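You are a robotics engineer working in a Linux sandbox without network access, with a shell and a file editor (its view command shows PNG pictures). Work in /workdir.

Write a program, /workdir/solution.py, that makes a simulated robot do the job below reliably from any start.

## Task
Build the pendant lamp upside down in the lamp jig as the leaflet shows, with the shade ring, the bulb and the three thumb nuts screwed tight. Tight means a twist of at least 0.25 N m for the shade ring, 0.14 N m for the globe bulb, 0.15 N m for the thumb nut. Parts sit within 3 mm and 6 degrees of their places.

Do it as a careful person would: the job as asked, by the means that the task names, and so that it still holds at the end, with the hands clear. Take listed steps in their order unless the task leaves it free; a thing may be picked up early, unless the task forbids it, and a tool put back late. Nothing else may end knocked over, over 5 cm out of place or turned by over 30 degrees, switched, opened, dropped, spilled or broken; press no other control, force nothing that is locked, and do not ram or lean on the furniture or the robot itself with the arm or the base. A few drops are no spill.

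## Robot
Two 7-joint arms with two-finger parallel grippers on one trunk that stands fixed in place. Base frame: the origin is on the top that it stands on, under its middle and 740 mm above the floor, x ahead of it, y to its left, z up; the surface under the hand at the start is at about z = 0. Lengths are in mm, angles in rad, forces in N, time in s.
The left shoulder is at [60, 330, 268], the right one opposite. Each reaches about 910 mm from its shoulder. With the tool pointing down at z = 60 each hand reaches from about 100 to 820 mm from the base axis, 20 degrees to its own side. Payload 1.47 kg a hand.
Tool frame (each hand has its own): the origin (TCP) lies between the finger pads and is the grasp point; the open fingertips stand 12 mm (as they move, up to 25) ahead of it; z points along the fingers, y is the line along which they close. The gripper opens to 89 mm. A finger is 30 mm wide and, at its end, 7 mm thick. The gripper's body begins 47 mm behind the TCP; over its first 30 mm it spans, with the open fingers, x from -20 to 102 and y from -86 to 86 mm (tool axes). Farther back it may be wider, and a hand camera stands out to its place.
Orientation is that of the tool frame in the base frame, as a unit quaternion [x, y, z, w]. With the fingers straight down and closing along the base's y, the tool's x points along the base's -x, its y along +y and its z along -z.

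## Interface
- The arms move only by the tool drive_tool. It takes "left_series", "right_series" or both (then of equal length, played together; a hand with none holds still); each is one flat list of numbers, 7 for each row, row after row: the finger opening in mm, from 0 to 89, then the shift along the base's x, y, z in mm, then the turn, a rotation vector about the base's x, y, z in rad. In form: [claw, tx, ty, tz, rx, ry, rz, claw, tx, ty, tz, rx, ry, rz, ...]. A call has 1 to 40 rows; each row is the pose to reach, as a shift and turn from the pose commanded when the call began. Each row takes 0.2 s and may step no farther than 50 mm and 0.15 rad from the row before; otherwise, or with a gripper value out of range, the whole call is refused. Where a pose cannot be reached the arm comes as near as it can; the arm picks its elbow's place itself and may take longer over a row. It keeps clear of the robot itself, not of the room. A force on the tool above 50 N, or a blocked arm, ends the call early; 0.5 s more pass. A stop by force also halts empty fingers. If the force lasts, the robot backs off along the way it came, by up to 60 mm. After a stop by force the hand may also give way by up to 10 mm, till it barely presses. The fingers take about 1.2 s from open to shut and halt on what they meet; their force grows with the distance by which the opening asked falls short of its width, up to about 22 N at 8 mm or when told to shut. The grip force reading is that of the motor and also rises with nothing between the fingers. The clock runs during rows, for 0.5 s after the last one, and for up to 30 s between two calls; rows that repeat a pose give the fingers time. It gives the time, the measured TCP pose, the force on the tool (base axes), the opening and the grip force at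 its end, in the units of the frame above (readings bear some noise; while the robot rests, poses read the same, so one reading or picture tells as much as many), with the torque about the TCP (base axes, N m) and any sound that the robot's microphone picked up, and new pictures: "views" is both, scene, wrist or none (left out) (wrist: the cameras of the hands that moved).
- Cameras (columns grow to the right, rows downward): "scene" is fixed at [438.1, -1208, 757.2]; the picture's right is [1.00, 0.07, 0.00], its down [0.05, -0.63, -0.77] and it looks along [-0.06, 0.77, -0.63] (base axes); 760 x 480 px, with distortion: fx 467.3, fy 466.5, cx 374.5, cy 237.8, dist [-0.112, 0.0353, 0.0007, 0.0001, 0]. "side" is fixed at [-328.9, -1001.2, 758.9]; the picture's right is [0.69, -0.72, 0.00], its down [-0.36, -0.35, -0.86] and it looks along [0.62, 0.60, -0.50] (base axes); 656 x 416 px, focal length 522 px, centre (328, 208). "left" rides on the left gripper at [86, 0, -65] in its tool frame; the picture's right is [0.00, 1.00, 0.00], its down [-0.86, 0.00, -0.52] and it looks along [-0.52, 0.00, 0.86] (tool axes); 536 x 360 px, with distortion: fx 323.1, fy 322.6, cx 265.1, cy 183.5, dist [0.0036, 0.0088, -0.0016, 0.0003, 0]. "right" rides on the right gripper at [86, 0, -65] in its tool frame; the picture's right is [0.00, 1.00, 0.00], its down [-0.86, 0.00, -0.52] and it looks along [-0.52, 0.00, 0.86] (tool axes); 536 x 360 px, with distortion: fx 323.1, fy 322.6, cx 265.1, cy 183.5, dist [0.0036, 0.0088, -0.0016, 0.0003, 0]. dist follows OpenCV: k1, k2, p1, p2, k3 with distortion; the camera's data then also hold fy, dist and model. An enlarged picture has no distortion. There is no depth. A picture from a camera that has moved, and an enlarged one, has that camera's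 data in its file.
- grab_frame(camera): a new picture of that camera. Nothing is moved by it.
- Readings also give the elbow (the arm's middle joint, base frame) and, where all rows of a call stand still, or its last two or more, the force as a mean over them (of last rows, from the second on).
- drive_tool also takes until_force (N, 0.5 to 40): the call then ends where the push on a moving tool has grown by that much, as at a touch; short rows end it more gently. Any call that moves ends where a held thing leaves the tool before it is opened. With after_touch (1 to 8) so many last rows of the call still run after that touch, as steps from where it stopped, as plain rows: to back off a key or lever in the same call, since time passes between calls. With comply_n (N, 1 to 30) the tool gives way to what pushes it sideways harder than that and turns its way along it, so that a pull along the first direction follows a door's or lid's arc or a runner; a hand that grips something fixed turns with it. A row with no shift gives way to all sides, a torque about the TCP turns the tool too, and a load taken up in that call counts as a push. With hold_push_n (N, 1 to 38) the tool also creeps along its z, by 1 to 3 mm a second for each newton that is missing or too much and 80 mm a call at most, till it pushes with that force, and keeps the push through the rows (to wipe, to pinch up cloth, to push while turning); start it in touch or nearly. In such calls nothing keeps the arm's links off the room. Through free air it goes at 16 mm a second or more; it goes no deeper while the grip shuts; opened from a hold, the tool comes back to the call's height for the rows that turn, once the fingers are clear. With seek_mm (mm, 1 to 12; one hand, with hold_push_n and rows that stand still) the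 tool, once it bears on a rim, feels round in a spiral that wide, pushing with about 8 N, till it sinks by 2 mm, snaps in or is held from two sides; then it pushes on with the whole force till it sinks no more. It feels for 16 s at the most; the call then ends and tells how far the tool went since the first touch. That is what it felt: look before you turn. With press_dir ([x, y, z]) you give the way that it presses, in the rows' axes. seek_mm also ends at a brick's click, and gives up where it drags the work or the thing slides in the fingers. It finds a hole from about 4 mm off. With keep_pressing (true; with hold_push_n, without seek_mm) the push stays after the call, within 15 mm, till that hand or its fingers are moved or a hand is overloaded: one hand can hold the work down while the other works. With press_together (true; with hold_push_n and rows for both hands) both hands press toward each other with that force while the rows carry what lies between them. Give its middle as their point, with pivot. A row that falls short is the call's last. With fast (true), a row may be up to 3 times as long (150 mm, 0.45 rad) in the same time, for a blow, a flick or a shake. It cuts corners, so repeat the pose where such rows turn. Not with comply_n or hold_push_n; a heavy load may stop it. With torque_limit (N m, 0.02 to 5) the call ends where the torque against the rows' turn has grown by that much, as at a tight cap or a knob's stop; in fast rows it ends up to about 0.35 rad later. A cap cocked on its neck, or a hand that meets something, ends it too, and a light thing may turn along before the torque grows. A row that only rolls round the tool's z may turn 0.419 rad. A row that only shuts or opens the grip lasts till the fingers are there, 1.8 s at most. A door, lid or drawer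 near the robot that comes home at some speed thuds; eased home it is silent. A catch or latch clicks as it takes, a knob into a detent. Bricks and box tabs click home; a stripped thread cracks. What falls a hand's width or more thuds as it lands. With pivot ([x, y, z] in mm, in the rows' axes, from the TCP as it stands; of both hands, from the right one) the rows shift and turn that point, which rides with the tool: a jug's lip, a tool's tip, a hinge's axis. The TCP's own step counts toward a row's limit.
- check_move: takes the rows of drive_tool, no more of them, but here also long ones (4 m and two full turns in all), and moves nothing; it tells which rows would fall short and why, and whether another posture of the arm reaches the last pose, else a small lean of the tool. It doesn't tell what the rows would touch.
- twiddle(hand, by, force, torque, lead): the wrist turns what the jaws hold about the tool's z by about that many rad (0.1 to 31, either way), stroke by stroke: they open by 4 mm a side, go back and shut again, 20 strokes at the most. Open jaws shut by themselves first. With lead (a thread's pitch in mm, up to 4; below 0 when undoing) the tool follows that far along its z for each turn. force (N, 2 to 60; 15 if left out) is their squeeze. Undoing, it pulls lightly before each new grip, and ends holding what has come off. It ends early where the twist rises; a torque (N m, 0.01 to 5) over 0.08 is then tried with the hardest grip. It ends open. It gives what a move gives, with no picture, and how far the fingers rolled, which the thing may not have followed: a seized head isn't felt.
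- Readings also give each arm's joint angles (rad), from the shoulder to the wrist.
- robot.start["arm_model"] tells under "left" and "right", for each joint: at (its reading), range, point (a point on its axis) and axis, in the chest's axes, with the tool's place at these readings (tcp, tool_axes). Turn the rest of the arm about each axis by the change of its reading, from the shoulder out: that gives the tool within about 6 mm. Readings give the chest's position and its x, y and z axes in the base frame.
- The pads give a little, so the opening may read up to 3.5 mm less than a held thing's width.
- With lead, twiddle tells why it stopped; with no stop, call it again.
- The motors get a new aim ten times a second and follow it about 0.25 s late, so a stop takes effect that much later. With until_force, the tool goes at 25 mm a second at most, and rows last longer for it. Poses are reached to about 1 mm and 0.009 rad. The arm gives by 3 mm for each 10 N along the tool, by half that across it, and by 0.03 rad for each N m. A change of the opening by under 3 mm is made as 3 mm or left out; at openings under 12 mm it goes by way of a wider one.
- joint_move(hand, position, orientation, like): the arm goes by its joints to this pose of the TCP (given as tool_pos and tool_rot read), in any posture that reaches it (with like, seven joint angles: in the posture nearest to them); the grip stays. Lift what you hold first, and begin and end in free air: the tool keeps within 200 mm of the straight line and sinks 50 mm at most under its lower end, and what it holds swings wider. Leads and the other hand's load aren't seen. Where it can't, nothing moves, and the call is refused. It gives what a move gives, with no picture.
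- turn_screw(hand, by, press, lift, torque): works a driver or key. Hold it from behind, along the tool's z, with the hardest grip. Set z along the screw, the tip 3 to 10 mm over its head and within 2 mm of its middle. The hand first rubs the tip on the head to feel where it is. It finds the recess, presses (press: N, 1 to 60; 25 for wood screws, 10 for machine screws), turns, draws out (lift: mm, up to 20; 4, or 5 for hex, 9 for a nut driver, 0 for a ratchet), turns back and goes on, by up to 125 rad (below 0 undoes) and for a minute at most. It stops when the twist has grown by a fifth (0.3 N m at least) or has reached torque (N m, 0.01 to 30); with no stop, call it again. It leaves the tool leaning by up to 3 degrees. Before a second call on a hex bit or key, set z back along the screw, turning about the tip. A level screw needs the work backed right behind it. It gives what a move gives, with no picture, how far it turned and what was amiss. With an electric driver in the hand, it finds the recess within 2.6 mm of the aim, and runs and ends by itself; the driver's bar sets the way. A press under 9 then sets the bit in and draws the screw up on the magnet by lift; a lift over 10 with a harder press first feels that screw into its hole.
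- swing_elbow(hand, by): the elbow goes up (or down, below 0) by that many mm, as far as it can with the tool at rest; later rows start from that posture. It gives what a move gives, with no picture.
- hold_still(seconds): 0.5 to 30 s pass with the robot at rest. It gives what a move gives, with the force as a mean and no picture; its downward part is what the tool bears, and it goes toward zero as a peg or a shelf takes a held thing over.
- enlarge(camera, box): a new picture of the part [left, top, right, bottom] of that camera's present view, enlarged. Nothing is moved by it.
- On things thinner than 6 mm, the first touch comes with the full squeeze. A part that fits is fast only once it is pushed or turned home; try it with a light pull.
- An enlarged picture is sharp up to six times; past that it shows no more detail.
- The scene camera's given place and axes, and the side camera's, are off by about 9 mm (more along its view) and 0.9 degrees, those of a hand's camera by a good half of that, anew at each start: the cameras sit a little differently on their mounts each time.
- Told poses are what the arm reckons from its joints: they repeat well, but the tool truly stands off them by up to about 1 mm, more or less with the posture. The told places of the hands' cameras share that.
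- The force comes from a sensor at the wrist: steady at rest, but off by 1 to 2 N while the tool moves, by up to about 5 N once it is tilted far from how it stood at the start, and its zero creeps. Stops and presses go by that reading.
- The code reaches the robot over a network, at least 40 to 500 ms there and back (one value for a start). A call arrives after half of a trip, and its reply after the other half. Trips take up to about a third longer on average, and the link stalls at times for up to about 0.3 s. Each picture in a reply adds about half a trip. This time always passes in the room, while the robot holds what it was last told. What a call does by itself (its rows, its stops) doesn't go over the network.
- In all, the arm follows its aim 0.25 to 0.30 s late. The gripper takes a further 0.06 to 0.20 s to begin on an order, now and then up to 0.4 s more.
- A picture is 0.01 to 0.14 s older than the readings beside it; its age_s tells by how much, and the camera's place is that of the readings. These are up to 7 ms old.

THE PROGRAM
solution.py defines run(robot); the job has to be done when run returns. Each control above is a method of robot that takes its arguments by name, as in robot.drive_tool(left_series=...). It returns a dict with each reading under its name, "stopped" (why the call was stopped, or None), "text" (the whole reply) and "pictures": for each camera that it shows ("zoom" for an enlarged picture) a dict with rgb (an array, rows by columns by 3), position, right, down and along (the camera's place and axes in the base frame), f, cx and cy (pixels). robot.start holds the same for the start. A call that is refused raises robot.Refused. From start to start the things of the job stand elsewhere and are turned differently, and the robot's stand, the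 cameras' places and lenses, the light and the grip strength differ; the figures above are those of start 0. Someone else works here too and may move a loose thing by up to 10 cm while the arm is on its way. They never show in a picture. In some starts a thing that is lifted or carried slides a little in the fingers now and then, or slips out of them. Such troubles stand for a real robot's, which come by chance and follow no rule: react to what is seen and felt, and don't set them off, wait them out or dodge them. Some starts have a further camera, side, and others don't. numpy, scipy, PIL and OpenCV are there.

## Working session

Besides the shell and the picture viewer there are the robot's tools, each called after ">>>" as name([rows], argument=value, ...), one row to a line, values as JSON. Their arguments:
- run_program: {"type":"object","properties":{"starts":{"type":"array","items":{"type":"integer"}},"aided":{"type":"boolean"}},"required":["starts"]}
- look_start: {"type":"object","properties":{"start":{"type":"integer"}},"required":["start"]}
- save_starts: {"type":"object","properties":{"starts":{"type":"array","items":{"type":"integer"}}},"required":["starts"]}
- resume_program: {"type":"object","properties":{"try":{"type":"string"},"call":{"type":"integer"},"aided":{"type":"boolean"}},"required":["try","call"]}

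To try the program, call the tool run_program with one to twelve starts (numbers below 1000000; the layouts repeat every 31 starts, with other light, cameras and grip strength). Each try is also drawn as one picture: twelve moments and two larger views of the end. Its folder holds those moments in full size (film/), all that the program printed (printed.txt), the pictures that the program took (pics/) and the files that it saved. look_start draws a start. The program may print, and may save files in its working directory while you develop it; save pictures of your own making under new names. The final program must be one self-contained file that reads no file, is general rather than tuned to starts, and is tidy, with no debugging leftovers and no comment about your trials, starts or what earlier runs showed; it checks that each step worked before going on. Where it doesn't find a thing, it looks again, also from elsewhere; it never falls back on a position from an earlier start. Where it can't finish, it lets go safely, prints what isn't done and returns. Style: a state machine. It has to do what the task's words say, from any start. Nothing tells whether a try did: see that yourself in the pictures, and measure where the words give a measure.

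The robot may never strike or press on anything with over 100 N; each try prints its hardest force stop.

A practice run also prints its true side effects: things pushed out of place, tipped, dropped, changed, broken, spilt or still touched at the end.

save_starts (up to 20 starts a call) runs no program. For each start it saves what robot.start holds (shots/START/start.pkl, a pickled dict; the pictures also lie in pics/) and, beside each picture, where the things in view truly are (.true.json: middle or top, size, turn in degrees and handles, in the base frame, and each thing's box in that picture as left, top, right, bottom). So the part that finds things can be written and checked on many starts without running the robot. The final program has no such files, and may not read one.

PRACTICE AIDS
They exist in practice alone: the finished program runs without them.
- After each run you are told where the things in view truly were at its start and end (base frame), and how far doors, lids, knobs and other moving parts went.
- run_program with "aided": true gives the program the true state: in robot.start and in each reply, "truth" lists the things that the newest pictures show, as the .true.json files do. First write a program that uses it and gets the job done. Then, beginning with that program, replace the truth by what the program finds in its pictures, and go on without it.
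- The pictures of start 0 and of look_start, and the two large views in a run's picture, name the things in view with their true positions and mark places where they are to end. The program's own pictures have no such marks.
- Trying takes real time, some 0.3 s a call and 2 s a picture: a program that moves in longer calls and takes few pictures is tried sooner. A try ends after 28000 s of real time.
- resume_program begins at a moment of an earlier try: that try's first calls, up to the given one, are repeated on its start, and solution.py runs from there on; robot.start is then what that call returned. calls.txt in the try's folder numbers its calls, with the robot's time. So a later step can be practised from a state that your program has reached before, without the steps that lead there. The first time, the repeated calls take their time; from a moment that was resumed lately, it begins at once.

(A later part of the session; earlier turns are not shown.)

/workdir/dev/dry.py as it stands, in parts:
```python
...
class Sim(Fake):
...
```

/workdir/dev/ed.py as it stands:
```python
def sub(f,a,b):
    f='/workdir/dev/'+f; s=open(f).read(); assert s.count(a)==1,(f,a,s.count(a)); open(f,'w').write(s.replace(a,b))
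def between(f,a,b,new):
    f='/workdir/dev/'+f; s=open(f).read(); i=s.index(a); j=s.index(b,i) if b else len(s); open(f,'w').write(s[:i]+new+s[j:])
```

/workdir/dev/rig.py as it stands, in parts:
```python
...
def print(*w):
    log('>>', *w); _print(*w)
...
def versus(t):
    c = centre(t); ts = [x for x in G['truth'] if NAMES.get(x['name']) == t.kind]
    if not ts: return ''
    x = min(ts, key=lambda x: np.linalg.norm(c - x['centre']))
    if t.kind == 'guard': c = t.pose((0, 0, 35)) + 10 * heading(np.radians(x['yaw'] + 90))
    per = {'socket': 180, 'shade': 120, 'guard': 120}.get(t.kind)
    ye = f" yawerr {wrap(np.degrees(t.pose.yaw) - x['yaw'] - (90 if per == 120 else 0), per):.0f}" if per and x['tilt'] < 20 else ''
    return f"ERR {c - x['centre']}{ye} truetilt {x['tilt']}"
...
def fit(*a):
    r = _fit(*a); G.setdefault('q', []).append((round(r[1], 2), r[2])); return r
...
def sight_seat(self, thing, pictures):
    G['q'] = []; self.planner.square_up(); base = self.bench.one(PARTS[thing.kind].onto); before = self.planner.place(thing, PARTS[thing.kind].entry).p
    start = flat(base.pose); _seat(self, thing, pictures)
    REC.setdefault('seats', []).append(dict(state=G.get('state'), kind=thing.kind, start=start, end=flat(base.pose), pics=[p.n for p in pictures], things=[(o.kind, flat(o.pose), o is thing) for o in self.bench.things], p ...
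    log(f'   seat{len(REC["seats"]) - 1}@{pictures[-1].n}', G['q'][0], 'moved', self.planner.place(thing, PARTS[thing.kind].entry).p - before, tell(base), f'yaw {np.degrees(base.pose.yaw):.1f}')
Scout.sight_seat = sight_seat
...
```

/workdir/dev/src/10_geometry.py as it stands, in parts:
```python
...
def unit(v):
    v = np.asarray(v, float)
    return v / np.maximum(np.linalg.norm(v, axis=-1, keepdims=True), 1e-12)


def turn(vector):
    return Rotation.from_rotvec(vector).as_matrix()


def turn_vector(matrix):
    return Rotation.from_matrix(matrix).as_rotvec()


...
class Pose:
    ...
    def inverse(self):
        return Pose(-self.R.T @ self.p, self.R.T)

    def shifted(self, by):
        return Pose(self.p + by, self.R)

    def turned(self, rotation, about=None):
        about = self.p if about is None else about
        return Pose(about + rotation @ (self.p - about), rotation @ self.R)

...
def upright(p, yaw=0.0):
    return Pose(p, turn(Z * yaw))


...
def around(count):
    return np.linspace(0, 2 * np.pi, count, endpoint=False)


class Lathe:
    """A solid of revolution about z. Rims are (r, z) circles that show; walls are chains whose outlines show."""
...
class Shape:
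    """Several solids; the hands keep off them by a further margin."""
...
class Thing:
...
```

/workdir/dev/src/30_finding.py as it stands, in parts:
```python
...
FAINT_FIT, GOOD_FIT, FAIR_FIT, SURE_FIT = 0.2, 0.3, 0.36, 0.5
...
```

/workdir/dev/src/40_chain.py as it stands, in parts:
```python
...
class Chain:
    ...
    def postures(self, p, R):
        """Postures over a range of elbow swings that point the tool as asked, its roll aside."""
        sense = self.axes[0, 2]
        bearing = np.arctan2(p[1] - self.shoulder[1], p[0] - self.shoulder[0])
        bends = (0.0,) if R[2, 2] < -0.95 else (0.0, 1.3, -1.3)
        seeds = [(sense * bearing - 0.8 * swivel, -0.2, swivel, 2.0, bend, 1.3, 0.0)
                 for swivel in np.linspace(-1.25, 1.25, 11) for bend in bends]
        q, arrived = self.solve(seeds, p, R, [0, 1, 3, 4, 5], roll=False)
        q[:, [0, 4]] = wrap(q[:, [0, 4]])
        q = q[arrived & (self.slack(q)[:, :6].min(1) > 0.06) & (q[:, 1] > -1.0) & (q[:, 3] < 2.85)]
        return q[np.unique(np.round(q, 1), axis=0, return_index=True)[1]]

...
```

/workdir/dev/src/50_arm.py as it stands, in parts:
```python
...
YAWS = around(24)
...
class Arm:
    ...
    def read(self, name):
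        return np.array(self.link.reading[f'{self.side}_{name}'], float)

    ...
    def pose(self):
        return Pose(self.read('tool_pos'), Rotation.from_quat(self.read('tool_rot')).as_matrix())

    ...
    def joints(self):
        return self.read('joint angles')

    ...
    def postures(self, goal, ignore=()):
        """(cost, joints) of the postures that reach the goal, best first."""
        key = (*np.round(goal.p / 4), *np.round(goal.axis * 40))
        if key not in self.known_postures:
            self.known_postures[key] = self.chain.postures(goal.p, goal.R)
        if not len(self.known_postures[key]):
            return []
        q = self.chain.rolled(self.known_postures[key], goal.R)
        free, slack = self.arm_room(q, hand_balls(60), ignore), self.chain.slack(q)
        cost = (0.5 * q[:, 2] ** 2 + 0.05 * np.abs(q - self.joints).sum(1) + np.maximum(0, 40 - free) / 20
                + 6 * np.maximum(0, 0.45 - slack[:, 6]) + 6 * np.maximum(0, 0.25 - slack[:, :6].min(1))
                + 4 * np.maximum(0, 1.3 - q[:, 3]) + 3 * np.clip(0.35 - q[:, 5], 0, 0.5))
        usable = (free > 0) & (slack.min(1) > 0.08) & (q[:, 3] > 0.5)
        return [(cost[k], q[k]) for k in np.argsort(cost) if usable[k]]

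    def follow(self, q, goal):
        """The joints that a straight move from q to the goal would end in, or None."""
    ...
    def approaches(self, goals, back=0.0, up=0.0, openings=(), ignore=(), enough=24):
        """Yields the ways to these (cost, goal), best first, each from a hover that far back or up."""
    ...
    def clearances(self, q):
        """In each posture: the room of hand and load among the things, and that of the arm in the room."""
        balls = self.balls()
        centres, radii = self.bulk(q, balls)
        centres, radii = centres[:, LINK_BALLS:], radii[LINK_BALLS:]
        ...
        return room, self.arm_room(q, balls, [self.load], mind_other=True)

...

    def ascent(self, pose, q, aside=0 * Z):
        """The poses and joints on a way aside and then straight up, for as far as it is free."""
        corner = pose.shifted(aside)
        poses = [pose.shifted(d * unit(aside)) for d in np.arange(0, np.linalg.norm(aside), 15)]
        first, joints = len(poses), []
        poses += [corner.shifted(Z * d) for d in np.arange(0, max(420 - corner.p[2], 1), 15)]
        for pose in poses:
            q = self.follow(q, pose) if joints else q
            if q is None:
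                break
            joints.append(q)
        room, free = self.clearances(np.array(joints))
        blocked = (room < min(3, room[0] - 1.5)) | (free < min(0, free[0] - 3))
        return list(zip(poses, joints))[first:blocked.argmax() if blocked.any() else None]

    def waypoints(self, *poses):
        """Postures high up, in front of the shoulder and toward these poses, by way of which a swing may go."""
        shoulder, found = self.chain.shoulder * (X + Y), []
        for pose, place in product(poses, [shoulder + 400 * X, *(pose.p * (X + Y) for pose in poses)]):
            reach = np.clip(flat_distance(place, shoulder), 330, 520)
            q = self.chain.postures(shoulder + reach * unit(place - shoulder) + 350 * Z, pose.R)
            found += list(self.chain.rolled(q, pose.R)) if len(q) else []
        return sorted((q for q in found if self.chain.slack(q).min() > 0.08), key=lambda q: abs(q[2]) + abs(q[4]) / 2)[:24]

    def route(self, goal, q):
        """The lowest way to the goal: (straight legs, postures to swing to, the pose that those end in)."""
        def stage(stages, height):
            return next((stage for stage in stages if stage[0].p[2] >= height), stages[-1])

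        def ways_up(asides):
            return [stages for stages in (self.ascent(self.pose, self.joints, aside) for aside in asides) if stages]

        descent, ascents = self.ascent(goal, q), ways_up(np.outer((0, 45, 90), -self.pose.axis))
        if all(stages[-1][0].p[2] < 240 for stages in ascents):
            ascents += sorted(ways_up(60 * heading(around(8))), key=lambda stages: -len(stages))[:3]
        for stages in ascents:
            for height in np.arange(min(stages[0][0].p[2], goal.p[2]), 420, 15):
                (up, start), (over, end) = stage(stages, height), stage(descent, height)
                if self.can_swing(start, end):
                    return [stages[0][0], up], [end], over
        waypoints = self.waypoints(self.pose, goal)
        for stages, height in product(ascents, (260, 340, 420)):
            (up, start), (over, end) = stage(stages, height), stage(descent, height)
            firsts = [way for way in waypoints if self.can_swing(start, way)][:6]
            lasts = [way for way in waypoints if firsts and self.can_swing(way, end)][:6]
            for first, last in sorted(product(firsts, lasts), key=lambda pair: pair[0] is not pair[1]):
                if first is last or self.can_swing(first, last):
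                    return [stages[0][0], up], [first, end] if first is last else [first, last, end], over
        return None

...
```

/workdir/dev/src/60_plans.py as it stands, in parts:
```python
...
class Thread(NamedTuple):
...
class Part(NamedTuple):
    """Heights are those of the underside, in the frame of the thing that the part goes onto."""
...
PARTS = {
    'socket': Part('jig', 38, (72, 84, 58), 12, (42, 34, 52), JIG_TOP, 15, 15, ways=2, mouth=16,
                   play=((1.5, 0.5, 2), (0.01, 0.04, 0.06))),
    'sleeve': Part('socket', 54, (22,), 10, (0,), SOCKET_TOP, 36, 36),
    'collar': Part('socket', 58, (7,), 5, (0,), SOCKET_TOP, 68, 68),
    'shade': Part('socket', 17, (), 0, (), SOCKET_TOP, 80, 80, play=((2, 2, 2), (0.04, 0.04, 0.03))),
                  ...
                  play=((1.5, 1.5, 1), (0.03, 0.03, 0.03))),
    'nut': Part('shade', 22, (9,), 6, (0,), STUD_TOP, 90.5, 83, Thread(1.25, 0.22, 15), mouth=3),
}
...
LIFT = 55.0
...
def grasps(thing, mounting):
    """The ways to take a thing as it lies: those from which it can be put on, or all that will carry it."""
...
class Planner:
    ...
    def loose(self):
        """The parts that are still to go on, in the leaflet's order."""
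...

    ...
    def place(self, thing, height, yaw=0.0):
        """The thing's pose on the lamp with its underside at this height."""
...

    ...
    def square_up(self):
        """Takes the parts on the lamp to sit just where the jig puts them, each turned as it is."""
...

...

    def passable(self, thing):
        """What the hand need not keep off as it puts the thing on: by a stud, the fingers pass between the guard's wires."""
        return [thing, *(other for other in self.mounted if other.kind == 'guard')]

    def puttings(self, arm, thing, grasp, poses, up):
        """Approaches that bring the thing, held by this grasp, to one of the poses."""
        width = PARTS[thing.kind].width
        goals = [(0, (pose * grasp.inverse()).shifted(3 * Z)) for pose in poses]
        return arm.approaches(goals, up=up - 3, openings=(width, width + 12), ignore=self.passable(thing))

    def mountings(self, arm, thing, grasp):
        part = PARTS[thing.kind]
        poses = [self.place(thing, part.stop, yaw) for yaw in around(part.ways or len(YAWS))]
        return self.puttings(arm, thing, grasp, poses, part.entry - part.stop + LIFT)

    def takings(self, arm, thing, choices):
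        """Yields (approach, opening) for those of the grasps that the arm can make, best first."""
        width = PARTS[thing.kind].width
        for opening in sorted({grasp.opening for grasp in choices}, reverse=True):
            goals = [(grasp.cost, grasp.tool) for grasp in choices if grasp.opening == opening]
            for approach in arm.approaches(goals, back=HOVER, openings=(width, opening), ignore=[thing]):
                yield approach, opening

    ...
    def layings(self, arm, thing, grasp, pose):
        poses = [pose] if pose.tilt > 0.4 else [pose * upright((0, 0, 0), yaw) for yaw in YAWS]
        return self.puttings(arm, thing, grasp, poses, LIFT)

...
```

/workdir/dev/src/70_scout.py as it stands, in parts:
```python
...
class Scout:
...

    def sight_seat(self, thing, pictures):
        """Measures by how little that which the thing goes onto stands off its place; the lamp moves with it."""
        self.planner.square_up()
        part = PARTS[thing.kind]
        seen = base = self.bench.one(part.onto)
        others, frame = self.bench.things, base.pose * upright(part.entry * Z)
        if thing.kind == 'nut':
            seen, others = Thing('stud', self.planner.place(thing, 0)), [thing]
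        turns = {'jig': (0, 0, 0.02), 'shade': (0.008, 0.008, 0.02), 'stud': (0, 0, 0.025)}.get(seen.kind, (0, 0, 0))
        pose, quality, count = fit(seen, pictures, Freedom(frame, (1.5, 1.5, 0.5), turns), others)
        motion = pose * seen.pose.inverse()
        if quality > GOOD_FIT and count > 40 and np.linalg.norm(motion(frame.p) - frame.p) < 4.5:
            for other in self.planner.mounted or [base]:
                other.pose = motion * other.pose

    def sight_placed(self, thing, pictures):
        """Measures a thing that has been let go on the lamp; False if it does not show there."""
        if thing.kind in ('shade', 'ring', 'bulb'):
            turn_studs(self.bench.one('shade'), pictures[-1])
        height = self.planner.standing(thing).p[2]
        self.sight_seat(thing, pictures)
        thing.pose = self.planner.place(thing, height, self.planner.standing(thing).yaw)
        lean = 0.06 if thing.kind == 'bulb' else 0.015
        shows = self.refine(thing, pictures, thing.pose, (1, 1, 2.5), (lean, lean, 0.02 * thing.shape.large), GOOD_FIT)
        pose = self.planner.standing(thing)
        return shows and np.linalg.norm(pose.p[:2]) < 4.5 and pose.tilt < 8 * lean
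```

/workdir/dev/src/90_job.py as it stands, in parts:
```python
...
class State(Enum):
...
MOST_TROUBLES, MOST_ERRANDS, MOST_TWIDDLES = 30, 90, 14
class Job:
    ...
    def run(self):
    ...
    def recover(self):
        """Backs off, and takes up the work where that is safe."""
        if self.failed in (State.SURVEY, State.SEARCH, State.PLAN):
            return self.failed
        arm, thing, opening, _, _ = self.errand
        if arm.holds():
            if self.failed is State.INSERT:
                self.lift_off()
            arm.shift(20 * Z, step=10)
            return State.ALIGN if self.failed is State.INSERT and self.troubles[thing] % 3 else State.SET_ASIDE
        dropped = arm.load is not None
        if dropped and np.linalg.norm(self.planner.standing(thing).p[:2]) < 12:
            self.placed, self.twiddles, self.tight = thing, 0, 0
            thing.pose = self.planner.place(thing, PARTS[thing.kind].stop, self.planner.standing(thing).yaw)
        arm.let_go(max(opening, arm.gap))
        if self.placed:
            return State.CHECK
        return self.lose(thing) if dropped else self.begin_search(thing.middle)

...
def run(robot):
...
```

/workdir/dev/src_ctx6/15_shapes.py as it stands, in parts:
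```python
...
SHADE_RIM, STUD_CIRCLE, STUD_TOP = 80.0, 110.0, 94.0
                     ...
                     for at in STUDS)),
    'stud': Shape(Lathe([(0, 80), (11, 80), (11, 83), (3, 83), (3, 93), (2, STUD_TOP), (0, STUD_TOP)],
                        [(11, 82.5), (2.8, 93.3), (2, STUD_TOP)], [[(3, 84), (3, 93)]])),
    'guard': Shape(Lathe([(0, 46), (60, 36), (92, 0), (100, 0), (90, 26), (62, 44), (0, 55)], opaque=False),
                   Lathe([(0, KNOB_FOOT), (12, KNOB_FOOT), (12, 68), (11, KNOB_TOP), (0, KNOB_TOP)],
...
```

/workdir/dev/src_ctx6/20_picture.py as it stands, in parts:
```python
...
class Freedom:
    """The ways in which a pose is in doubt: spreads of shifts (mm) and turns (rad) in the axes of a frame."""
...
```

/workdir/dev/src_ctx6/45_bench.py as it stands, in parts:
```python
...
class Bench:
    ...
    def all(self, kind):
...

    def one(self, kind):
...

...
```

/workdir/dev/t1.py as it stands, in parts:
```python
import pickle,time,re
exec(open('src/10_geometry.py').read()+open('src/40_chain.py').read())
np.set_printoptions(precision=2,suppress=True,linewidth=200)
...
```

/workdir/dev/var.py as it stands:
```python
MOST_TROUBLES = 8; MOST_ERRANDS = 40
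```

```bash
cd /workdir; cat > /tmp/d1.py <<'EOF'
import sys
S_=int(sys.argv[1]); sys.argv=['x']
exec(open('/workdir/dev/dry.py').read())
S=S_; r=Sim(S); j=r.job=Job(r); MOST_TROUBLES=1
_fin=Job.finish
def fin(self):
    pickle.dump(([(t.kind,t.pose.p,t.pose.R,t in self.planner.mounted) for t in self.bench.things],r.q),open(f'/tmp/st{S}.pkl','wb'))
    print([(t.kind,t.pose.p.round()) for t in self.planner.loose], self.planner.moves.values())
    t=self.planner.loose[0]
    for arm in self.arms:
        tk=list(islice(self.planner.takings(arm,t,grasps(t,True)),30))
        print(arm.side,len(tk),[(round(a.cost,1),a.joints.round(1).tolist(),next(self.planner.mountings(arm,t,a.goal.inverse()*t.pose),None) is not None) for a,o in tk[:5]])
        q=arm.chain.postures(grasps(t,True)[0].tool.p,grasps(t,True)[0].tool.R); print(q.round(2))
    return State.DONE
Job.finish=fin
j.run()
EOF
(python3 /tmp/d1.py 23 > /tmp/a.txt 2>&1 & python3 /tmp/d1.py 10 > /tmp/b.txt 2>&1; wait); cat /tmp/a.txt /tmp/b.txt | cut -c1-500
```

```text
[('guard', array([ 214., -515.,    0.])), ('nut', array([ 260., -249.,    0.])), ('nut', array([ 171., -124.,    0.])), ('nut', array([ 173., -196.,    0.]))] dict_values([1, 1, 1])
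left 0 []
[]
right 0 []
[]
NOROUTE left shade [414. 161. 109.]->[431. -33. 241.] q0 [ 0.77  0.03  0.01  2.49 -0.96  0.96 -2.36] q1 [ 0.54  0.04 -0.02  2.11  0.9   0.99 -0.26] tops [409, 412, 415, 406] [[84.0, 84.0], [45.0, 45.0]]
NOROUTE left None [460. 350. 370.]->[ 206. -353.  101.] q0 [-0.05 -0.26  0.    1.9  -0.    1.5  -0.31] q1 [0.86 0.85 0.54 1.42 0.12 0.73 1.9 ] tops [415, 415, 460, 101] [[84.0, 67.0], [45.0, 7.0]]
[('nut', array([ 175., -384.,    0.]))] dict_values([1, 1, 1, 1, 1])
left 0 []
[[ 1.24  1.39  0.75  0.49 -0.75  1.38  0.  ]
 [ 1.21  1.45  1.    0.46 -1.    1.44  0.  ]
 [ 1.2   1.5   1.25  0.44 -1.25  1.5   0.  ]
 [ 1.34  1.32  0.25  0.54 -0.25  1.3   0.  ]
 [ 1.28  1.35  0.5   0.52 -0.5   1.33  0.  ]
 [ 1.41  1.3   0.    0.55  0.    1.29  0.  ]
 [ 1.54  1.35 -0.5   0.52  0.5   1.33  0.  ]
 [ 1.48  1.32 -0.25  0.54  0.25  1.3   0.  ]
 [ 1.61  1.45 -1.    0.46  1.    1.44  0.  ]
 [ 1.58  1.39 -0.75  0.49  0.75  1.38  0.  ]
 [ 1.62  1.5  -1.25  0.43  1.25  1.5   0.  ]]
right 0 []
[]
```

```bash
cd /workdir; cat dev/e12.py | head -60; ls runs | tr '\n' ' ' | cut -c1-3000
```

```text
import pickle,time
NAMES = {'lamp socket': 'socket', 'neck sleeve': 'sleeve', 'brass collar': 'collar', 'dome shade': 'shade', 'heat washer': 'washer', 'wire guard': 'guard', 'shade ring': 'ring', 'globe bulb': 'bulb', 'thumb nut': 'nut', 'socket block': 'block', 'washer rest': 'rest', 'lamp leaflet': 'leaflet'}
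def true_thing(t):
    k = NAMES[t['name']]; c = np.array(t['centre']); yaw = np.radians(t['yaw'])
    if k == 'leaflet':
        return Thing(k, upright(c * (1, 1, 0) - 96.5 * heading(yaw + np.pi / 2), yaw + np.pi / 2))
    if k in ('shade', 'guard'):
        yaw += np.pi / 2; c = c - heading(yaw) * (10 if k == 'guard' else 0); c[2] = t['size'][2] / 2 if c[2] < 50 else c[2]
    if t['tilt'] > 20:
        Rm = turn(Z * (yaw + np.pi)) @ turn(Y * np.radians(t['tilt']))
        return Thing(k, Pose(c - Rm[:, 2] * t['size'][2] / 2, Rm))
    return Thing(k, upright(c - Z * t['size'][2] / 2, yaw))
def run(robot):
    j=Job(robot); seed=int(abs(robot.start['left_tool_pos'][0])*10); rnd=np.random.default_rng(seed); t0=time.time()
    for t in robot.start['truth']:
        if t['name'] in NAMES: j.bench.add(true_thing(t))
    j.bench.add(Thing('jig',upright((405,-130,0),np.pi/2)))
    if not j.bench.one('leaflet'): j.bench.add(Thing('leaflet',upright((560,-150,0))))
    D=[]; ok=0; kind=['bulb','socket','ring'][seed%3]
    for kind in (kind,'ring','collar','sleeve'):
        t=j.bench.one(kind)
        if not t or (kind=='socket' and t.pose.tilt>0.3): continue
        tk=[(a,*x) for a in j.arms for x in islice(j.planner.takings(a,t,grasps(t,False)),1)]
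        if not tk: continue
        a,ap,op=min(tk,key=lambda x:x[1].cost); j.errand=Errand(a,t,op,ap); a.other.park(); a.set_opening(op)
        try:
            if not a.travel(ap): continue
            j.goal=ap.goal; j.grip(); break
        except Trouble as e: print(e); a.let_go(op); j.bench.things.remove(t)
    sg=1 if a.side=='left' else -1; print(kind,a.gap); a.shift(120*Z)
    while ok<40 and len(D)<260 and time.time()-t0<1000:
        p=np.array([rnd.uniform(170,480),sg*rnd.uniform(-150,450),rnd.uniform(90,380)])
        sl=0 if rnd.random()<0.25 else np.radians(rnd.choice([21,27,42,58,rnd.uniform(10,65)]))
        R=turn(Z*rnd.uniform(0,7))@turn(Y*sl)@tool_down((0,0,0),0 if rnd.random()<0.7 and sl else rnd.uniform(0,7)).R
        if sl and R[2,0]<-0.3 and rnd.random()<0.8: R=R@turn(Z*np.pi)
        g=Pose(p,R); ps=a.postures(g)
        if not ps: continue
        q1=ps[rnd.integers(min(5,len(ps)))][1]; q1=a.follow(q1,g)
        if q1 is None or q1[1]<-0.95: continue
        q0=a.joints; sh=np.linspace(0,1,int(4+np.abs(q1-q0).max()/0.04))[:,None]; q=q0+(q1-q0)*sh; pl,fr,_,_=a.chain.forward(q)
        dev=np.linalg.norm(pl-pl[0]-(pl[-1]-pl[0])*sh,axis=1).max(); sink=pl[[0,-1],2].min()-pl[:,2].min()
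        if dev>230 or sink>65 or (dev<60 and sink<5 and rnd.random()<0.6): continue
        room,free=a.clearances(q)
        if room.min()<30 or free.min()<min(10,free[0]-3,max(free[-1]-3,0)): continue
        p0=a.pose.p; st=a.swing_to(g,q1); ok+=not st
        D.append(dict(side=a.side,q0=q0,q1=q1,p0=p0,goal=(g.p,g.R),st=st,q=a.joints,other=a.other.joints,gap=a.gap,kind=kind,holds=a.holds(),time=a.link.reading['time'],text=a.link.reading['text'][:400] if not st else ''))
        pickle.dump((D,robot.start['arm_model'],robot.start['chest position'],robot.start['chest axes']),open('jm.pkl','wb'))
        if st and not st.startswith('refused'): print(st); break
    print(a.side,ok,len(D))
003_start0 004_start10 005_start0 006_start0 006_start4 006_start9 007_start0 007_start1 007_start12 007_start2 007_start3 007_start7 008_start0 009_start0 010_start0 011_start0 012_start0 013_start0 014_start0 015_start0 016_start0 017_start0 018_start0 019_start0 020_start0 021_start0 022_start0 022_start2 022_start3 022_start7 023_start0 024_start0 025_start0 026_start0 027_start0 027_start1 027_start10 027_start12 027_start13 027_start15 027_start16 027_start2 027_start3 027_start4 027_start7 027_start9 028_start0 028_start10 028_start2 028_start9 029_start0 029_start10 029_start17 029_start2 029_start9 030_start0 030_start10 030_start13 030_start15 030_start17 030_start19 030_start2 030_start26 030_start4 030_start5 030_start8 030_start9 031_start0 031_start1 031_start10 031_start12 031_start15 031_start17 031_start19 031_start2 031_start3 031_start5 031_start7 031_start8 032_start0 032_start1 032_start10 032_start12 032_start13 032_start15 032_start2 032_start3 032_start5 032_start7 033_start0 033_start17 033_start2 033_start5 
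```

```bash
cd /workdir; cat > /tmp/d2.py <<'EOF'
exec(open('/workdir/dev/dl.py').read())
import glob
for run in ('031','032'):
  rows=[]
  for f in sorted(glob.glob(f'/workdir/runs/{run}_*/jm.pkl')):
    D,am,cp,ca=pickle.load(open(f,'rb'))
    for d in D: rows.append(d)
  print(run,len(rows))
  for lo,hi in ((2.5,2.7),(2.7,2.8),(2.8,2.85),(2.85,2.9),(2.9,2.95),(2.95,3.0),(3.0,3.2)):
    r=[d for d in rows if lo<=d['q1'][3]<hi]
    print(lo,hi,len(r),sum(bool(d['st']) for d in r))
  for d in rows:
    if d['q1'][3]>2.82: print(d['side'],d['goal'][0].round(),d['goal'][1][:,2].round(1),d['q1'].round(2),np.abs(d['q1']-d['q0']).max().round(1),(d['st'] or 'ok %s'%np.abs(d['q']-d['q1']).max().round(2))[:110])
EOF
python3 /tmp/d2.py | cut -c1-230 | head -90
```

```text
031 513
2.5 2.7 63 0
2.7 2.8 21 0
2.8 2.85 7 0
2.85 2.9 5 1
2.9 2.95 7 1
2.95 3.0 3 0
3.0 3.2 0 0
left [300. 340. 166.] [ 0.2 -0.3 -0.9] [-0.6  -0.93  0.25  2.95  0.62  1.16 -1.78] 2.1 ok 0.0
left [245.   1. 214.] [ 0.5 -0.5 -0.7] [ 0.43 -0.91  1.    2.91  1.05  0.28 -0.22] 1.6 ok 0.03
left [264. 438. 134.] [ 0.  0. -1.] [-0.71 -0.81  0.25  2.96  0.22  0.98  0.07] 2.5 ok 0.03
right [ 398. -383.  378.] [ 0.8 -0.3 -0.5] [-0.32 -1.25  0.25  2.96  0.13  0.39  0.58] 1.8 ok 0.01
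right [ 271. -279.  372.] [ 0.7  0.1 -0.7] [ 0.35 -1.68 -0.    2.85 -0.12  1.19  0.88] 1.4 ok 2.57
right [307. -89. 231.] [ 0.2  0.8 -0.6] [-0.5  -1.26  0.75  2.96  1.64  1.55 -2.61] 2.9 ok 0.07
right [ 199. -191.  203.] [ 0.  0. -1.] [ 1.09 -1.1  -0.25  2.87 -0.23  1.36  2.11] 3.0 ok 0.07
left [309. 399. 194.] [ 0.1  0.3 -0.9] [-0.51 -1.05  0.5   2.93  0.16  0.98  0.88] 3.2 ok 0.01
left [359. 391. 191.] [ 0.4  0.  -0.9] [-0.72 -0.95  0.5   2.91  0.7   0.86 -0.71] 1.1 ok 0.0
left [408. 327. 264.] [ 0.6  0.4 -0.7] [ 0.24 -0.84 -0.    2.83 -0.78  0.76  1.29] 1.7 ok 0.01
right [ 279. -359.  198.] [ 0.  0. -1.] [-0.42 -0.96  0.25  2.83  0.21  1.26  0.21] 2.4 ok 0.01
right [ 250. -249.  158.] [ 0.  0. -1.] [-0.42 -1.29  0.75  2.91  0.72  1.45  1.81] 3.6 ok 0.03
right [ 285. -126.  216.] [ 0.1  0.4 -0.9] [ 0.55 -0.89  0.    2.9   0.45  0.84 -1.04] 1.1 ok 0.01
left [388. 227. 137.] [ 0.3 -0.1 -1. ] [ 0.53 -0.47 -0.25  2.85 -0.27  0.5  -1.4 ] 4.2 ok 0.0
left [284.  44. 163.] [ 0.6 -0.2 -0.7] [ 0.19 -0.89  1.25  2.95  0.86  0.24  0.31] 2.3 refused: it found no way there; nothing moved
left [378. 213. 232.] [ 0.8  0.3 -0.5] [ 0.55 -0.76  0.25  2.93 -1.12  0.83  1.91] 4.3 ok 0.04
left [268. 140. 371.] [ 0.6 -0.5 -0.6] [ 0.36 -1.52  0.25  2.89  0.51  0.91 -0.33] 2.7 stopped (left hand): the arm was blocked (forearm on something outside); the commanded pose is now the measure
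032 353
2.5 2.7 36 4
2.7 2.8 18 1
2.8 2.85 6 1
2.85 2.9 3 0
2.9 2.95 5 0
2.95 3.0 1 0
3.0 3.2 0 0
right [ 292. -321.  122.] [ 0.  0. -1.] [-0.64 -0.95  0.75  2.94  0.67  1.1  -2.92] 1.1 ok 0.07
right [ 387. -153.  160.] [ 0.7  0.1 -0.7] [ 0.68 -0.5  -0.25  2.89 -1.54  0.3   1.02] 1.5 ok 0.03
right [ 322. -446.  107.] [ 0.2  0.3 -0.9] [-0.38 -0.42 -0.25  2.84  0.32  0.77 -1.9 ] 1.0 ok 0.0
left [373. 103. 190.] [ 0.6 -0.3 -0.7] [ 0.69 -0.52 -0.25  2.88 -1.28  0.1   1.2 ] 3.6 ok 0.05
left [262. 298. 177.] [-0.1 -0.4 -0.9] [-0.03 -0.82 -0.25  2.86  0.26  1.29 -2.09] 1.1 ok 0.02
right [ 281. -420.   91.] [ 0.4  0.6 -0.7] [-0.95 -0.35  0.    2.92  0.82  1.04 -2.51] 2.2 ok 0.05
right [ 308. -161.  170.] [ 0.1  0.7 -0.7] [-0.43 -0.75  0.5   2.92  1.22  1.29 -2.17] 1.4 ok 0.03
left [422. 397. 279.] [ 0.8  0.4 -0.5] [ 0.08 -0.94 -0.25  2.95 -1.42  0.45  1.44] 4.0 ok 0.02
left [189.  52. 127.] [-0.1 -0.4 -0.9] [ 0.27 -0.8   0.75  2.94  1.22  0.94 -1.09] 1.3 ok 0.01
left [219.  32. 114.] [ 0.4 -0.1 -0.9] [ 0.75 -0.45  0.5   2.91 -0.47  0.38  1.36] 1.5 ok 0.02
left [255. 300. 102.] [-0.3  0.1 -0.9] [-0.26 -0.5   0.5   2.83  0.16  1.13  2.8 ] 4.1 ok 0.01
left [302.  59. 249.] [ 0.  -0.8 -0.5] [ 0.12 -0.7   0.25  2.83  1.37  1.11 -1.98] 3.6 ok 0.02
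```

```bash
cd /workdir/dev && cat > /tmp/ed5.py <<'EOF'
exec(open('/workdir/dev/ed.py').read())
sub('src/40_chain.py'," & (q[:, 1] > -1.0) & (q[:, 3] < 2.85)]"," & (q[:, 1] > -1.0)]")
f='src/50_arm.py'
sub(f,"+ 4 * np.maximum(0, 1.3 - q[:, 3]) + 3","+ 4 * np.maximum(0, np.abs(q[:, 3] - 2.0) - 0.7) + 3")
between(f,"    def ascent(self","    def waypoints(self",'''    def trace(self, poses, q):
        """Each of these poses with its joints, for as far as the way through them is free."""
        joints = [q]
        for pose in poses[1:]:
            q = self.follow(q, pose)
            if q is None or q[1] < -1.2:
                break
            joints.append(q)
        room, free = self.clearances(np.array(joints))
        blocked = (room < min(3, room[0] - 1.5)) | (free < min(0, free[0] - 3))
        return list(zip(poses, joints))[:blocked.argmax() if blocked.any() else None]

    def ascent(self, pose, q, aside=0 * Z):
        """The poses and joints on the way straight up, after a step aside, for as far as it is free."""
        corner = pose.shifted(aside)
        step = [pose.shifted(d * unit(aside)) for d in np.arange(0, np.linalg.norm(aside), 15)]
        return self.trace(step + [corner.shifted(Z * d) for d in np.arange(0, max(420 - corner.p[2], 1), 15)], q)[len(step):]

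    def can_glide(self, q, *corners):
        """Whether straight moves through these poses are free."""
        poses = [corners[0]]
        for a, b in zip(corners, corners[1:]):
            spin = turn_vector(b.R @ a.R.T)
            shares = np.linspace(0, 1, int(2 + np.linalg.norm(b.p - a.p) / 15 + np.linalg.norm(spin) / 0.06))[1:]
            poses += [a.turned(turn(spin * share)).shifted((b.p - a.p) * share) for share in shares]
        stages = self.trace(poses, q)
        return len(stages) == len(poses) and self.clearances(np.array([q for _, q in stages]))[0].min() > 15

''')
sub(f,"""        waypoints = self.waypoints(self.pose, goal)
""","""        for stages, height in product(ascents, (260, 340)):
            (up, start), (over, _) = stage(stages, height), stage(descent, height)
            if self.can_glide(start, up, over, goal):
                return [stages[0][0], up, over], [], over
        waypoints = self.waypoints(self.pose, goal)
""")
EOF
python3 /tmp/ed5.py; ./mk.sh final; cd ..; (python3 dev/dry.py 24 23 2 > /tmp/a.txt 2>&1 & python3 dev/dry.py 10 6 12 > /tmp/b.txt 2>&1; wait); cat /tmp/a.txt /tmp/b.txt | sed 's/  */ /g' | cut -c1-240 | uniq -c | head -50
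```

```text
      1 START 24
      1 NOROUTE left shade [432. 211. 109.]->[405. -30. 241.] q0 [ 0.37 -0.2 0.02 2.76 -1.7 0.41 -2.5 ] q1 [ 0.65 -0.14 -0.02 2.34 0.98 0.71 -0.07] tops [184, 187, 175, 406] [[84.0, 84.0], [45.0, 45.0]]
      1 ALIGN: the left hand finds no way
      1 NOROUTE left shade [441. 186. 109.]->[405. -30. 241.] q0 [ 0.56 -0.08 0.02 2.64 -1.33 0.66 -2.49] q1 [ 0.65 -0.14 -0.02 2.34 0.98 0.71 -0.07] tops [274, 292, 310, 406] [[84.0, 84.0], [45.0, 45.0]]
      1 The lamp is built.
      1 24 errands 15 sim 825 cpu 56 via [1] barred [0, 0]
      1 START 23
      1 The lamp is built.
      1 23 errands 16 sim 841 cpu 23 via [1] barred [0, 0]
      1 START 2
      1 NOROUTE left shade [463. 194. 109.]->[431. -33. 241.] q0 [ 0.57 0.02 0.02 2.52 -1.18 0.77 -2.47] q1 [ 0.54 0.04 -0.02 2.11 0.9 0.99 -0.26] tops [334, 367, 385, 406] [[84.0, 84.0], [45.0, 45.0]]
      1 The lamp is built.
      1 2 errands 17 sim 852 cpu 50 via [2] barred [0, 0]
      1 START 10
      1 NOROUTE left shade [414. 161. 109.]->[431. -33. 241.] q0 [ 0.77 0.03 0.01 2.49 -0.96 0.96 -2.36] q1 [ 0.54 0.04 -0.02 2.11 0.9 0.99 -0.26] tops [409, 412, 415, 406] [[84.0, 84.0], [45.0, 45.0]]
      1 NOROUTE left None [460. 350. 370.]->[ 206. -353. 101.] q0 [-0.05 -0.26 0. 1.9 -0. 1.5 -0.31] q1 [0.86 0.85 0.54 1.42 0.12 0.73 1.9 ] tops [415, 415, 460, 101] [[84.0, 67.0], [45.0, 7.0]]
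      1 The lamp is built.
      1 10 errands 19 sim 909 cpu 49 via [1] barred [1, 0]
      1 START 6
      1 The lamp is built.
      1 6 errands 16 sim 857 cpu 25 via [1] barred [0, 0]
      1 START 12
      1 NOROUTE left None [ 405. -130. 206.]->[ 216. -241. 72.] q0 [ 0.93 0.37 0. 1.62 0. 1.15 -0.38] q1 [ 1.41 0.46 0.01 2.13 -2.13 0.62 2.58] tops [416, 415, 415, 87] [[84.0, 63.0], [45.0, 19.0]]
      1 The lamp is built.
      1 12 errands 17 sim 859 cpu 29 via [2] barred [1, 0]
```

```bash
cd /workdir/dev && cat > /tmp/ed6.py <<'EOF'
exec(open('/workdir/dev/ed.py').read())
f='src/50_arm.py'
sub(f,"+ 3 * np.clip(0.35 - q[:, 5], 0, 0.5))","+ 3 * np.clip(0.35 - q[:, 5], 0, 0.5)\n                + np.maximum(0, np.abs(q[:, 4]) - 1.0))")
EOF
python3 /tmp/ed6.py; ./mk.sh final; cd ..; (python3 dev/dry.py 24 25 > /tmp/a.txt 2>&1 & python3 dev/dry.py 30 16 > /tmp/b.txt 2>&1; wait); cat /tmp/a.txt /tmp/b.txt | sed 's/  */ /g' | cut -c1-240 | uniq -c | head -50; head -5 dev/dl.py; dev/mk.sh var.py; timeout 500 python3 dev/smoke.py 2>&1 | tail -5; tail -20 /tmp/smoke/log.txt | cut -c1-200
```

```text
      1 START 24
      1 The lamp is built.
      1 24 errands 15 sim 813 cpu 27 via [0] barred [0, 0]
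      1 START 25
      1 The lamp is built.
      1 25 errands 15 sim 837 cpu 18 via [0] barred [0, 0]
      1 START 30
      1 The lamp is built.
      1 30 errands 18 sim 898 cpu 30 via [0] barred [0, 0]
      1 START 16
      1 The lamp is built.
      1 16 errands 17 sim 870 cpu 30 via [0] barred [0, 0]
import pickle,time,json,glob,sys,os
from PIL import Image
for _f in sorted(glob.glob('/workdir/dev/src/*.py')): exec(compile(open(_f).read(),_f,'exec'))
np.set_printoptions(precision=2,suppress=True,linewidth=200)
def mount_of(c): return Pose(NOMINAL_MOUNT.p+c[:3],turn(c[3:6])@NOMINAL_MOUNT.R)
GRIP: the fingers have missed the socket
enough
APPROACH t=48.7 real=22 right socket spot=None
  #38 50.4 joint l p[459.4,350.0,370.0] F[0.0,0.0,0.0] M[0.0,0.0,0.0] g88.8 
  #39 51.3 drive r p[276.3,-666.6,370.0] F[0.0,0.0,0.0] M[0.0,0.0,0.0] g56.0 
  #40 54.8 joint r p[438.6,-439.6,139.1] F[0.0,0.0,0.0] M[0.0,0.0,0.0] g56.0 
   sight@41 150 [(0.62, 325), (0.0, 0), (0.0, 0)] moved [-0.8 -1.2  1.4] socket [ 386.5 -407.8    0.9] tilt 0.0  
GRIP t=55.1 real=22 
  #42 55.8 drive r p[432.1,-437.1,133.1] F[0.0,0.0,0.0] M[0.0,0.0,0.0] g56.0 
  #43 58.9 driveF r p[405.1,-419.7,97.5] F[0.0,0.0,0.0] M[0.0,0.0,0.0] g56.0 
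  #44 60.6 driveF r p[392.7,-411.8,81.1] F[0.0,0.0,0.0] M[0.0,0.0,0.0] g56.0 
  #45 61.5 drive r p[392.7,-411.8,81.1] F[0.0,0.0,0.0] M[0.0,0.0,0.0] g29.0 
>> GRIP: the fingers have missed the socket
RECOVER t=61.5 real=22 
  #46 62.4 drive r p[392.7,-411.8,81.1] F[0.0,0.0,0.0] M[0.0,0.0,0.0] g56.0 
  #47 63.9 drive r p[437.7,-440.7,140.6] F[0.0,0.0,0.0] M[0.0,0.0,0.0] g56.0 
SEARCH t=63.9 real=22 
  #48 64.8 drive r p[437.7,-440.7,140.6] F[0.0,0.0,0.0] M[0.0,0.0,0.0] g88.8 
  #49 66.7 joint r p[386.0,-407.6,330.0] F[0.0,0.0,0.0] M[0.0,0.0,0.0] g88.8 
  #50 70.0 joint r p[386.0,-407.6,330.0] F[0.0,0.0,0.0] M[0.0,0.0,0.0] g88.8 
  #52 72.9 joint r p[386.0,-407.6,330.0] F[0.0,0.0,0.0] M[0.0,0.0,0.0] g88.8 
  #54 75.9 joint r p[386.0,-407.6,330.0] F[0.0,0.0,0.0] M[0.0,0.0,0.0] g88.8 
```

```bash
cd /workdir/dev && cat > /tmp/ed7.py <<'EOF'
exec(open('/workdir/dev/ed.py').read())
f='src/60_plans.py'
sub(f,"Part('shade', 22, (9,), 6, (0,), STUD_TOP, 90.5, 83, Thread(1.25, 0.22, 15), mouth=3)","Part('guard', 22, (9,), 6, (0,), STUD_TOP - SHADE_RIM, 10.5, 3, Thread(1.25, 0.22, 15), mouth=3)")
between(f,"    def passable(self","    def takings(self",'''    def passable(self, thing):
        """What the hand need not keep off as it puts the thing on: by a stud, the fingers pass between the guard's wires."""
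        return [thing, *self.bench.all('guard')] if thing.kind == 'nut' else [thing]

    def puttings(self, arm, thing, grasp, poses, up, ignore):
        """Approaches that bring the thing, held by this grasp, to one of the poses."""
        width = PARTS[thing.kind].width
        goals = [(0, (pose * grasp.inverse()).shifted(3 * Z)) for pose in poses]
        return arm.approaches(goals, up=up - 3, openings=(width, width + 12), ignore=ignore)

    def mountings(self, arm, thing, grasp):
        part = PARTS[thing.kind]
        poses = [self.place(thing, part.stop, yaw) for yaw in around(part.ways or len(YAWS))]
        return self.puttings(arm, thing, grasp, poses, part.entry - part.stop + LIFT, self.passable(thing))

''')
sub(f,"return self.puttings(arm, thing, grasp, poses, LIFT)","return self.puttings(arm, thing, grasp, poses, LIFT, [thing])")
f='src/70_scout.py'
between(f,"    def sight_seat(self","    def sight_placed(",'''    def follow_lamp(self, seen, pictures, freedom, others):
        """Fits a piece of the lamp, which is loose in its slot; all the lamp moves with it, if by little."""
        pose, quality, count = fit(seen, pictures, freedom, others)
        motion = pose * seen.pose.inverse()
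        if quality > GOOD_FIT and count > 40 and np.linalg.norm(motion(freedom.pivot) - freedom.pivot) < 4.5:
            for thing in self.planner.mounted or [seen]:
                thing.pose = motion * thing.pose

    def sight_seat(self, thing, pictures):
        """Measures just where that stands which the thing goes onto."""
        self.planner.square_up()
        part = PARTS[thing.kind]
        base = self.bench.one(part.onto)
        turns = (0.008, 0.008, 0.025) if base.shape.large else (0, 0, 0.02 * (base.kind == 'jig'))
        self.follow_lamp(base, pictures, Freedom(base.pose * upright(part.entry * Z), (1.5, 1.5, 0.5), turns), self.bench.things)
        if thing.kind == 'nut':
            stud = Thing('stud', self.planner.place(thing, 0))
            self.follow_lamp(stud, pictures, Freedom(stud.pose, (0.8, 0.8, 0.4)), [thing])

''')
f='src/15_shapes.py'
between(f,"    'stud': Shape(","    'guard': Shape(","""    'stud': Shape(Lathe([(0, 0), (11, 0), (11, 3), (3, 3), (3, 13), (2, 14), (0, 14)],
                        [(11, 2.5), (2.8, 13.3), (2, 14)], [[(3, 4), (3, 13)]])),
""")
f='src/90_job.py'
sub(f,"if dropped and np.linalg.norm(","if dropped and not spot and np.linalg.norm(")
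sub(f,"arm, thing, opening, _, _ = self.errand","arm, thing, opening, _, spot = self.errand")
sub('rig.py',"G['q'][0], 'moved', self.planner.place(thing, PARTS[thing.kind].entry).p - before","G['q'], 'moved', self.planner.place(thing, PARTS[thing.kind].entry).p - before")
sub('rig.py',"t.pose((0, 0, 35))","t.pose((0, 0, 34.5))")
EOF
python3 /tmp/ed7.py; ./mk.sh final; cd ..;  (python3 dev/dry.py 0 > /tmp/a.txt 2>&1 & python3 dev/dry.py 4 > /tmp/b.txt 2>&1; wait); cat /tmp/a.txt /tmp/b.txt | cut -c1-240; ls runs/026_start0 runs/026_start0/pics | head -60; sed -n 5,60p dev/dl.py
```

```text
START 0
The lamp is built.
0 errands 16 sim 860 cpu 32 via [0] barred [0, 0]
START 4
The lamp is built.
4 errands 17 sim 890 cpu 34 via [0] barred [0, 0]
runs/026_start0:
calls.txt
film
film.png
guard.png
guard104.png
guard98.png
guard_down.png
guard_on.pkl
guard_on.png
guard_over.pkl
lamp.png
log.txt
nut_down.png
nut_on.pkl
nut_on.png
nut_over.png
pics
printed.txt
saved.pkl
solution.py

runs/026_start0/pics:
261_scene.json
261_scene.png
264_right.json
264_right.png
266_right.json
266_right.png
272_scene.json
272_scene.png
275_right.json
275_right.png
276_scene.json
276_scene.png
279_right.json
279_right.png
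280_scene.json
280_scene.png
284_scene.json
284_scene.png
285_right.json
285_right.png
288_right.json
288_right.png
289_scene.json
289_scene.png
298_right.json
298_right.png
300_scene.json
300_scene.png
301_right.json
301_right.png
304_scene.json
304_scene.png
307_scene.json
307_scene.png
310_scene.json
310_scene.png
312_right.json
def mount_of(c): return Pose(NOMINAL_MOUNT.p+c[:3],turn(c[3:6])@NOMINAL_MOUNT.R)
CAL=pickle.load(open('/workdir/dev/cal007.pkl','rb'))
def loadpic(png,mount=None):
    d=json.load(open(png[:-4]+'.json')); d['rgb']=np.array(Image.open(png).convert('RGB'))
    if mount is None: return Picture(d)
    told=Picture(d).camera
    return Picture(d,(told*NOMINAL_MOUNT.inverse()).p,mount,88.8)
def ortho(pic,c,half,cell):
    g=np.arange(-half,half+1e-6,cell); P=np.stack(np.broadcast_arrays(c[0]-g[:,None],c[1]-g[None,:],c[2]),-1)
    return sample(pic.rgb,pic.project(P))
def sheet(ims,cols,out='/workdir/pics/m.png'):
    h=max(i.shape[0] for i in ims);w=max(i.shape[1] for i in ims)
    W=np.zeros((h*((len(ims)+cols-1)//cols),w*min(cols,len(ims)),3),np.uint8)
    for k,i in enumerate(ims):
        if i.ndim==2: i=np.dstack([i]*3)
        W[k//cols*h:k//cols*h+i.shape[0],k%cols*w:k%cols*w+i.shape[1]]=np.clip(i,0,255)
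    Image.fromarray(W).save(out)
def truth(s):
    th={}
    for f in glob.glob(f'/workdir/shots/{s}/pics/*.true.json'):
        for t in json.load(open(f))['things']: th[t['name'],tuple(t['centre'])]=t
    return list(th.values())
def saved(run):
    S=pickle.load(open(glob.glob(f'/workdir/runs/{run}*/saved.pkl')[0],'rb')); out={}
    for n in S:
        p=Picture.__new__(Picture); p.__dict__.update(S[n]); p.camera=Pose(*S[n]['camera']); p.tool=S[n]['tool'] and Pose(*S[n]['tool']); out[n]=p; p.fingers=[Thing('fingers',p.tool,Shape(*finger_solids(p.opening)))] if p.tool else []; p.__dict__.pop('tones',None)
    return out
def overlay(pic,pts,k=2,box=None,col=(0,255,0),im=None):
    if im is None: im=cv2.resize(pic.rgb,None,fx=k,fy=k,interpolation=cv2.INTER_CUBIC)
    for u,v in (pic.project(pts)+0.5)*k-0.5:
        if 0<=u<im.shape[1] and 0<=v<im.shape[0]: cv2.circle(im,(int(round(u)),int(round(v))),1 if k>2 else 0,col,-1)
    return im
def show(pic,things,others=(),k=3,gain=1.3,crop=True,pad=12):
    im=cv2.resize(np.clip(pic.rgb*float(gain),0,255).astype(np.uint8),None,fx=k,fy=k,interpolation=cv2.INTER_CUBIC); al=[]
    for t in things:
        e,_=t.shape.edges(t.pose.inverse()(pic.camera.p)); e=t.pose(e); e=e[pic.sees(e,[*things,*others])]; al.append(e); overlay(pic,e,k,im=im)
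    al=np.vstack(al)
    if crop and len(al):
        uv=pic.project(al); a=np.maximum(uv.min(0)-pad,0).astype(int); b=(uv.max(0)+pad).astype(int); im=im[a[1]*k:b[1]*k,a[0]*k:b[0]*k]
    return im[::-1,::-1]
SURV=[0,1,2,3,4,7,9,10,12,13,15,16]
def survey(s):
    raw=pickle.load(open(glob.glob(f'/workdir/runs/*_start{s}/survey.pkl')[0],'rb')); out=[]
    for h in('right','left'):
        e=Eye(); P=[Picture(d,p,g,e) for a,d,p,g in raw if a==h]; e.calibrate(P); out+=P
    return out
def DEBUG(*a): pass
_r=open('/workdir/dev/rig_old.py').read(); exec(_r[_r.index('NAMES ='):_r.index('def setup')])
def true_things(s): return [true_thing(t) for t in truth(s) if t['name'] in NAMES]
class Rec:
    """Pictures of a logged run."""
    def __init__(s,run):
        s.dir=glob.glob(f'/workdir/runs/{run}')[0]; s.r=pickle.load(open(s.dir+'/rec.pkl','rb')); s.eyes={}
        for h,(m,t) in s.r['eyes'].items(): e=s.eyes[h]=Eye(); e.mount=Pose(*m); e.table=t
        s.files=dict(zip(s.r['pics'],[f for f in sorted(glob.glob(s.dir+'/pics/*.png'),key=lambda f:int(os.path.basename(f).split('_')[0])) if '/000_' not in f]))
    def pic(s,n):
```

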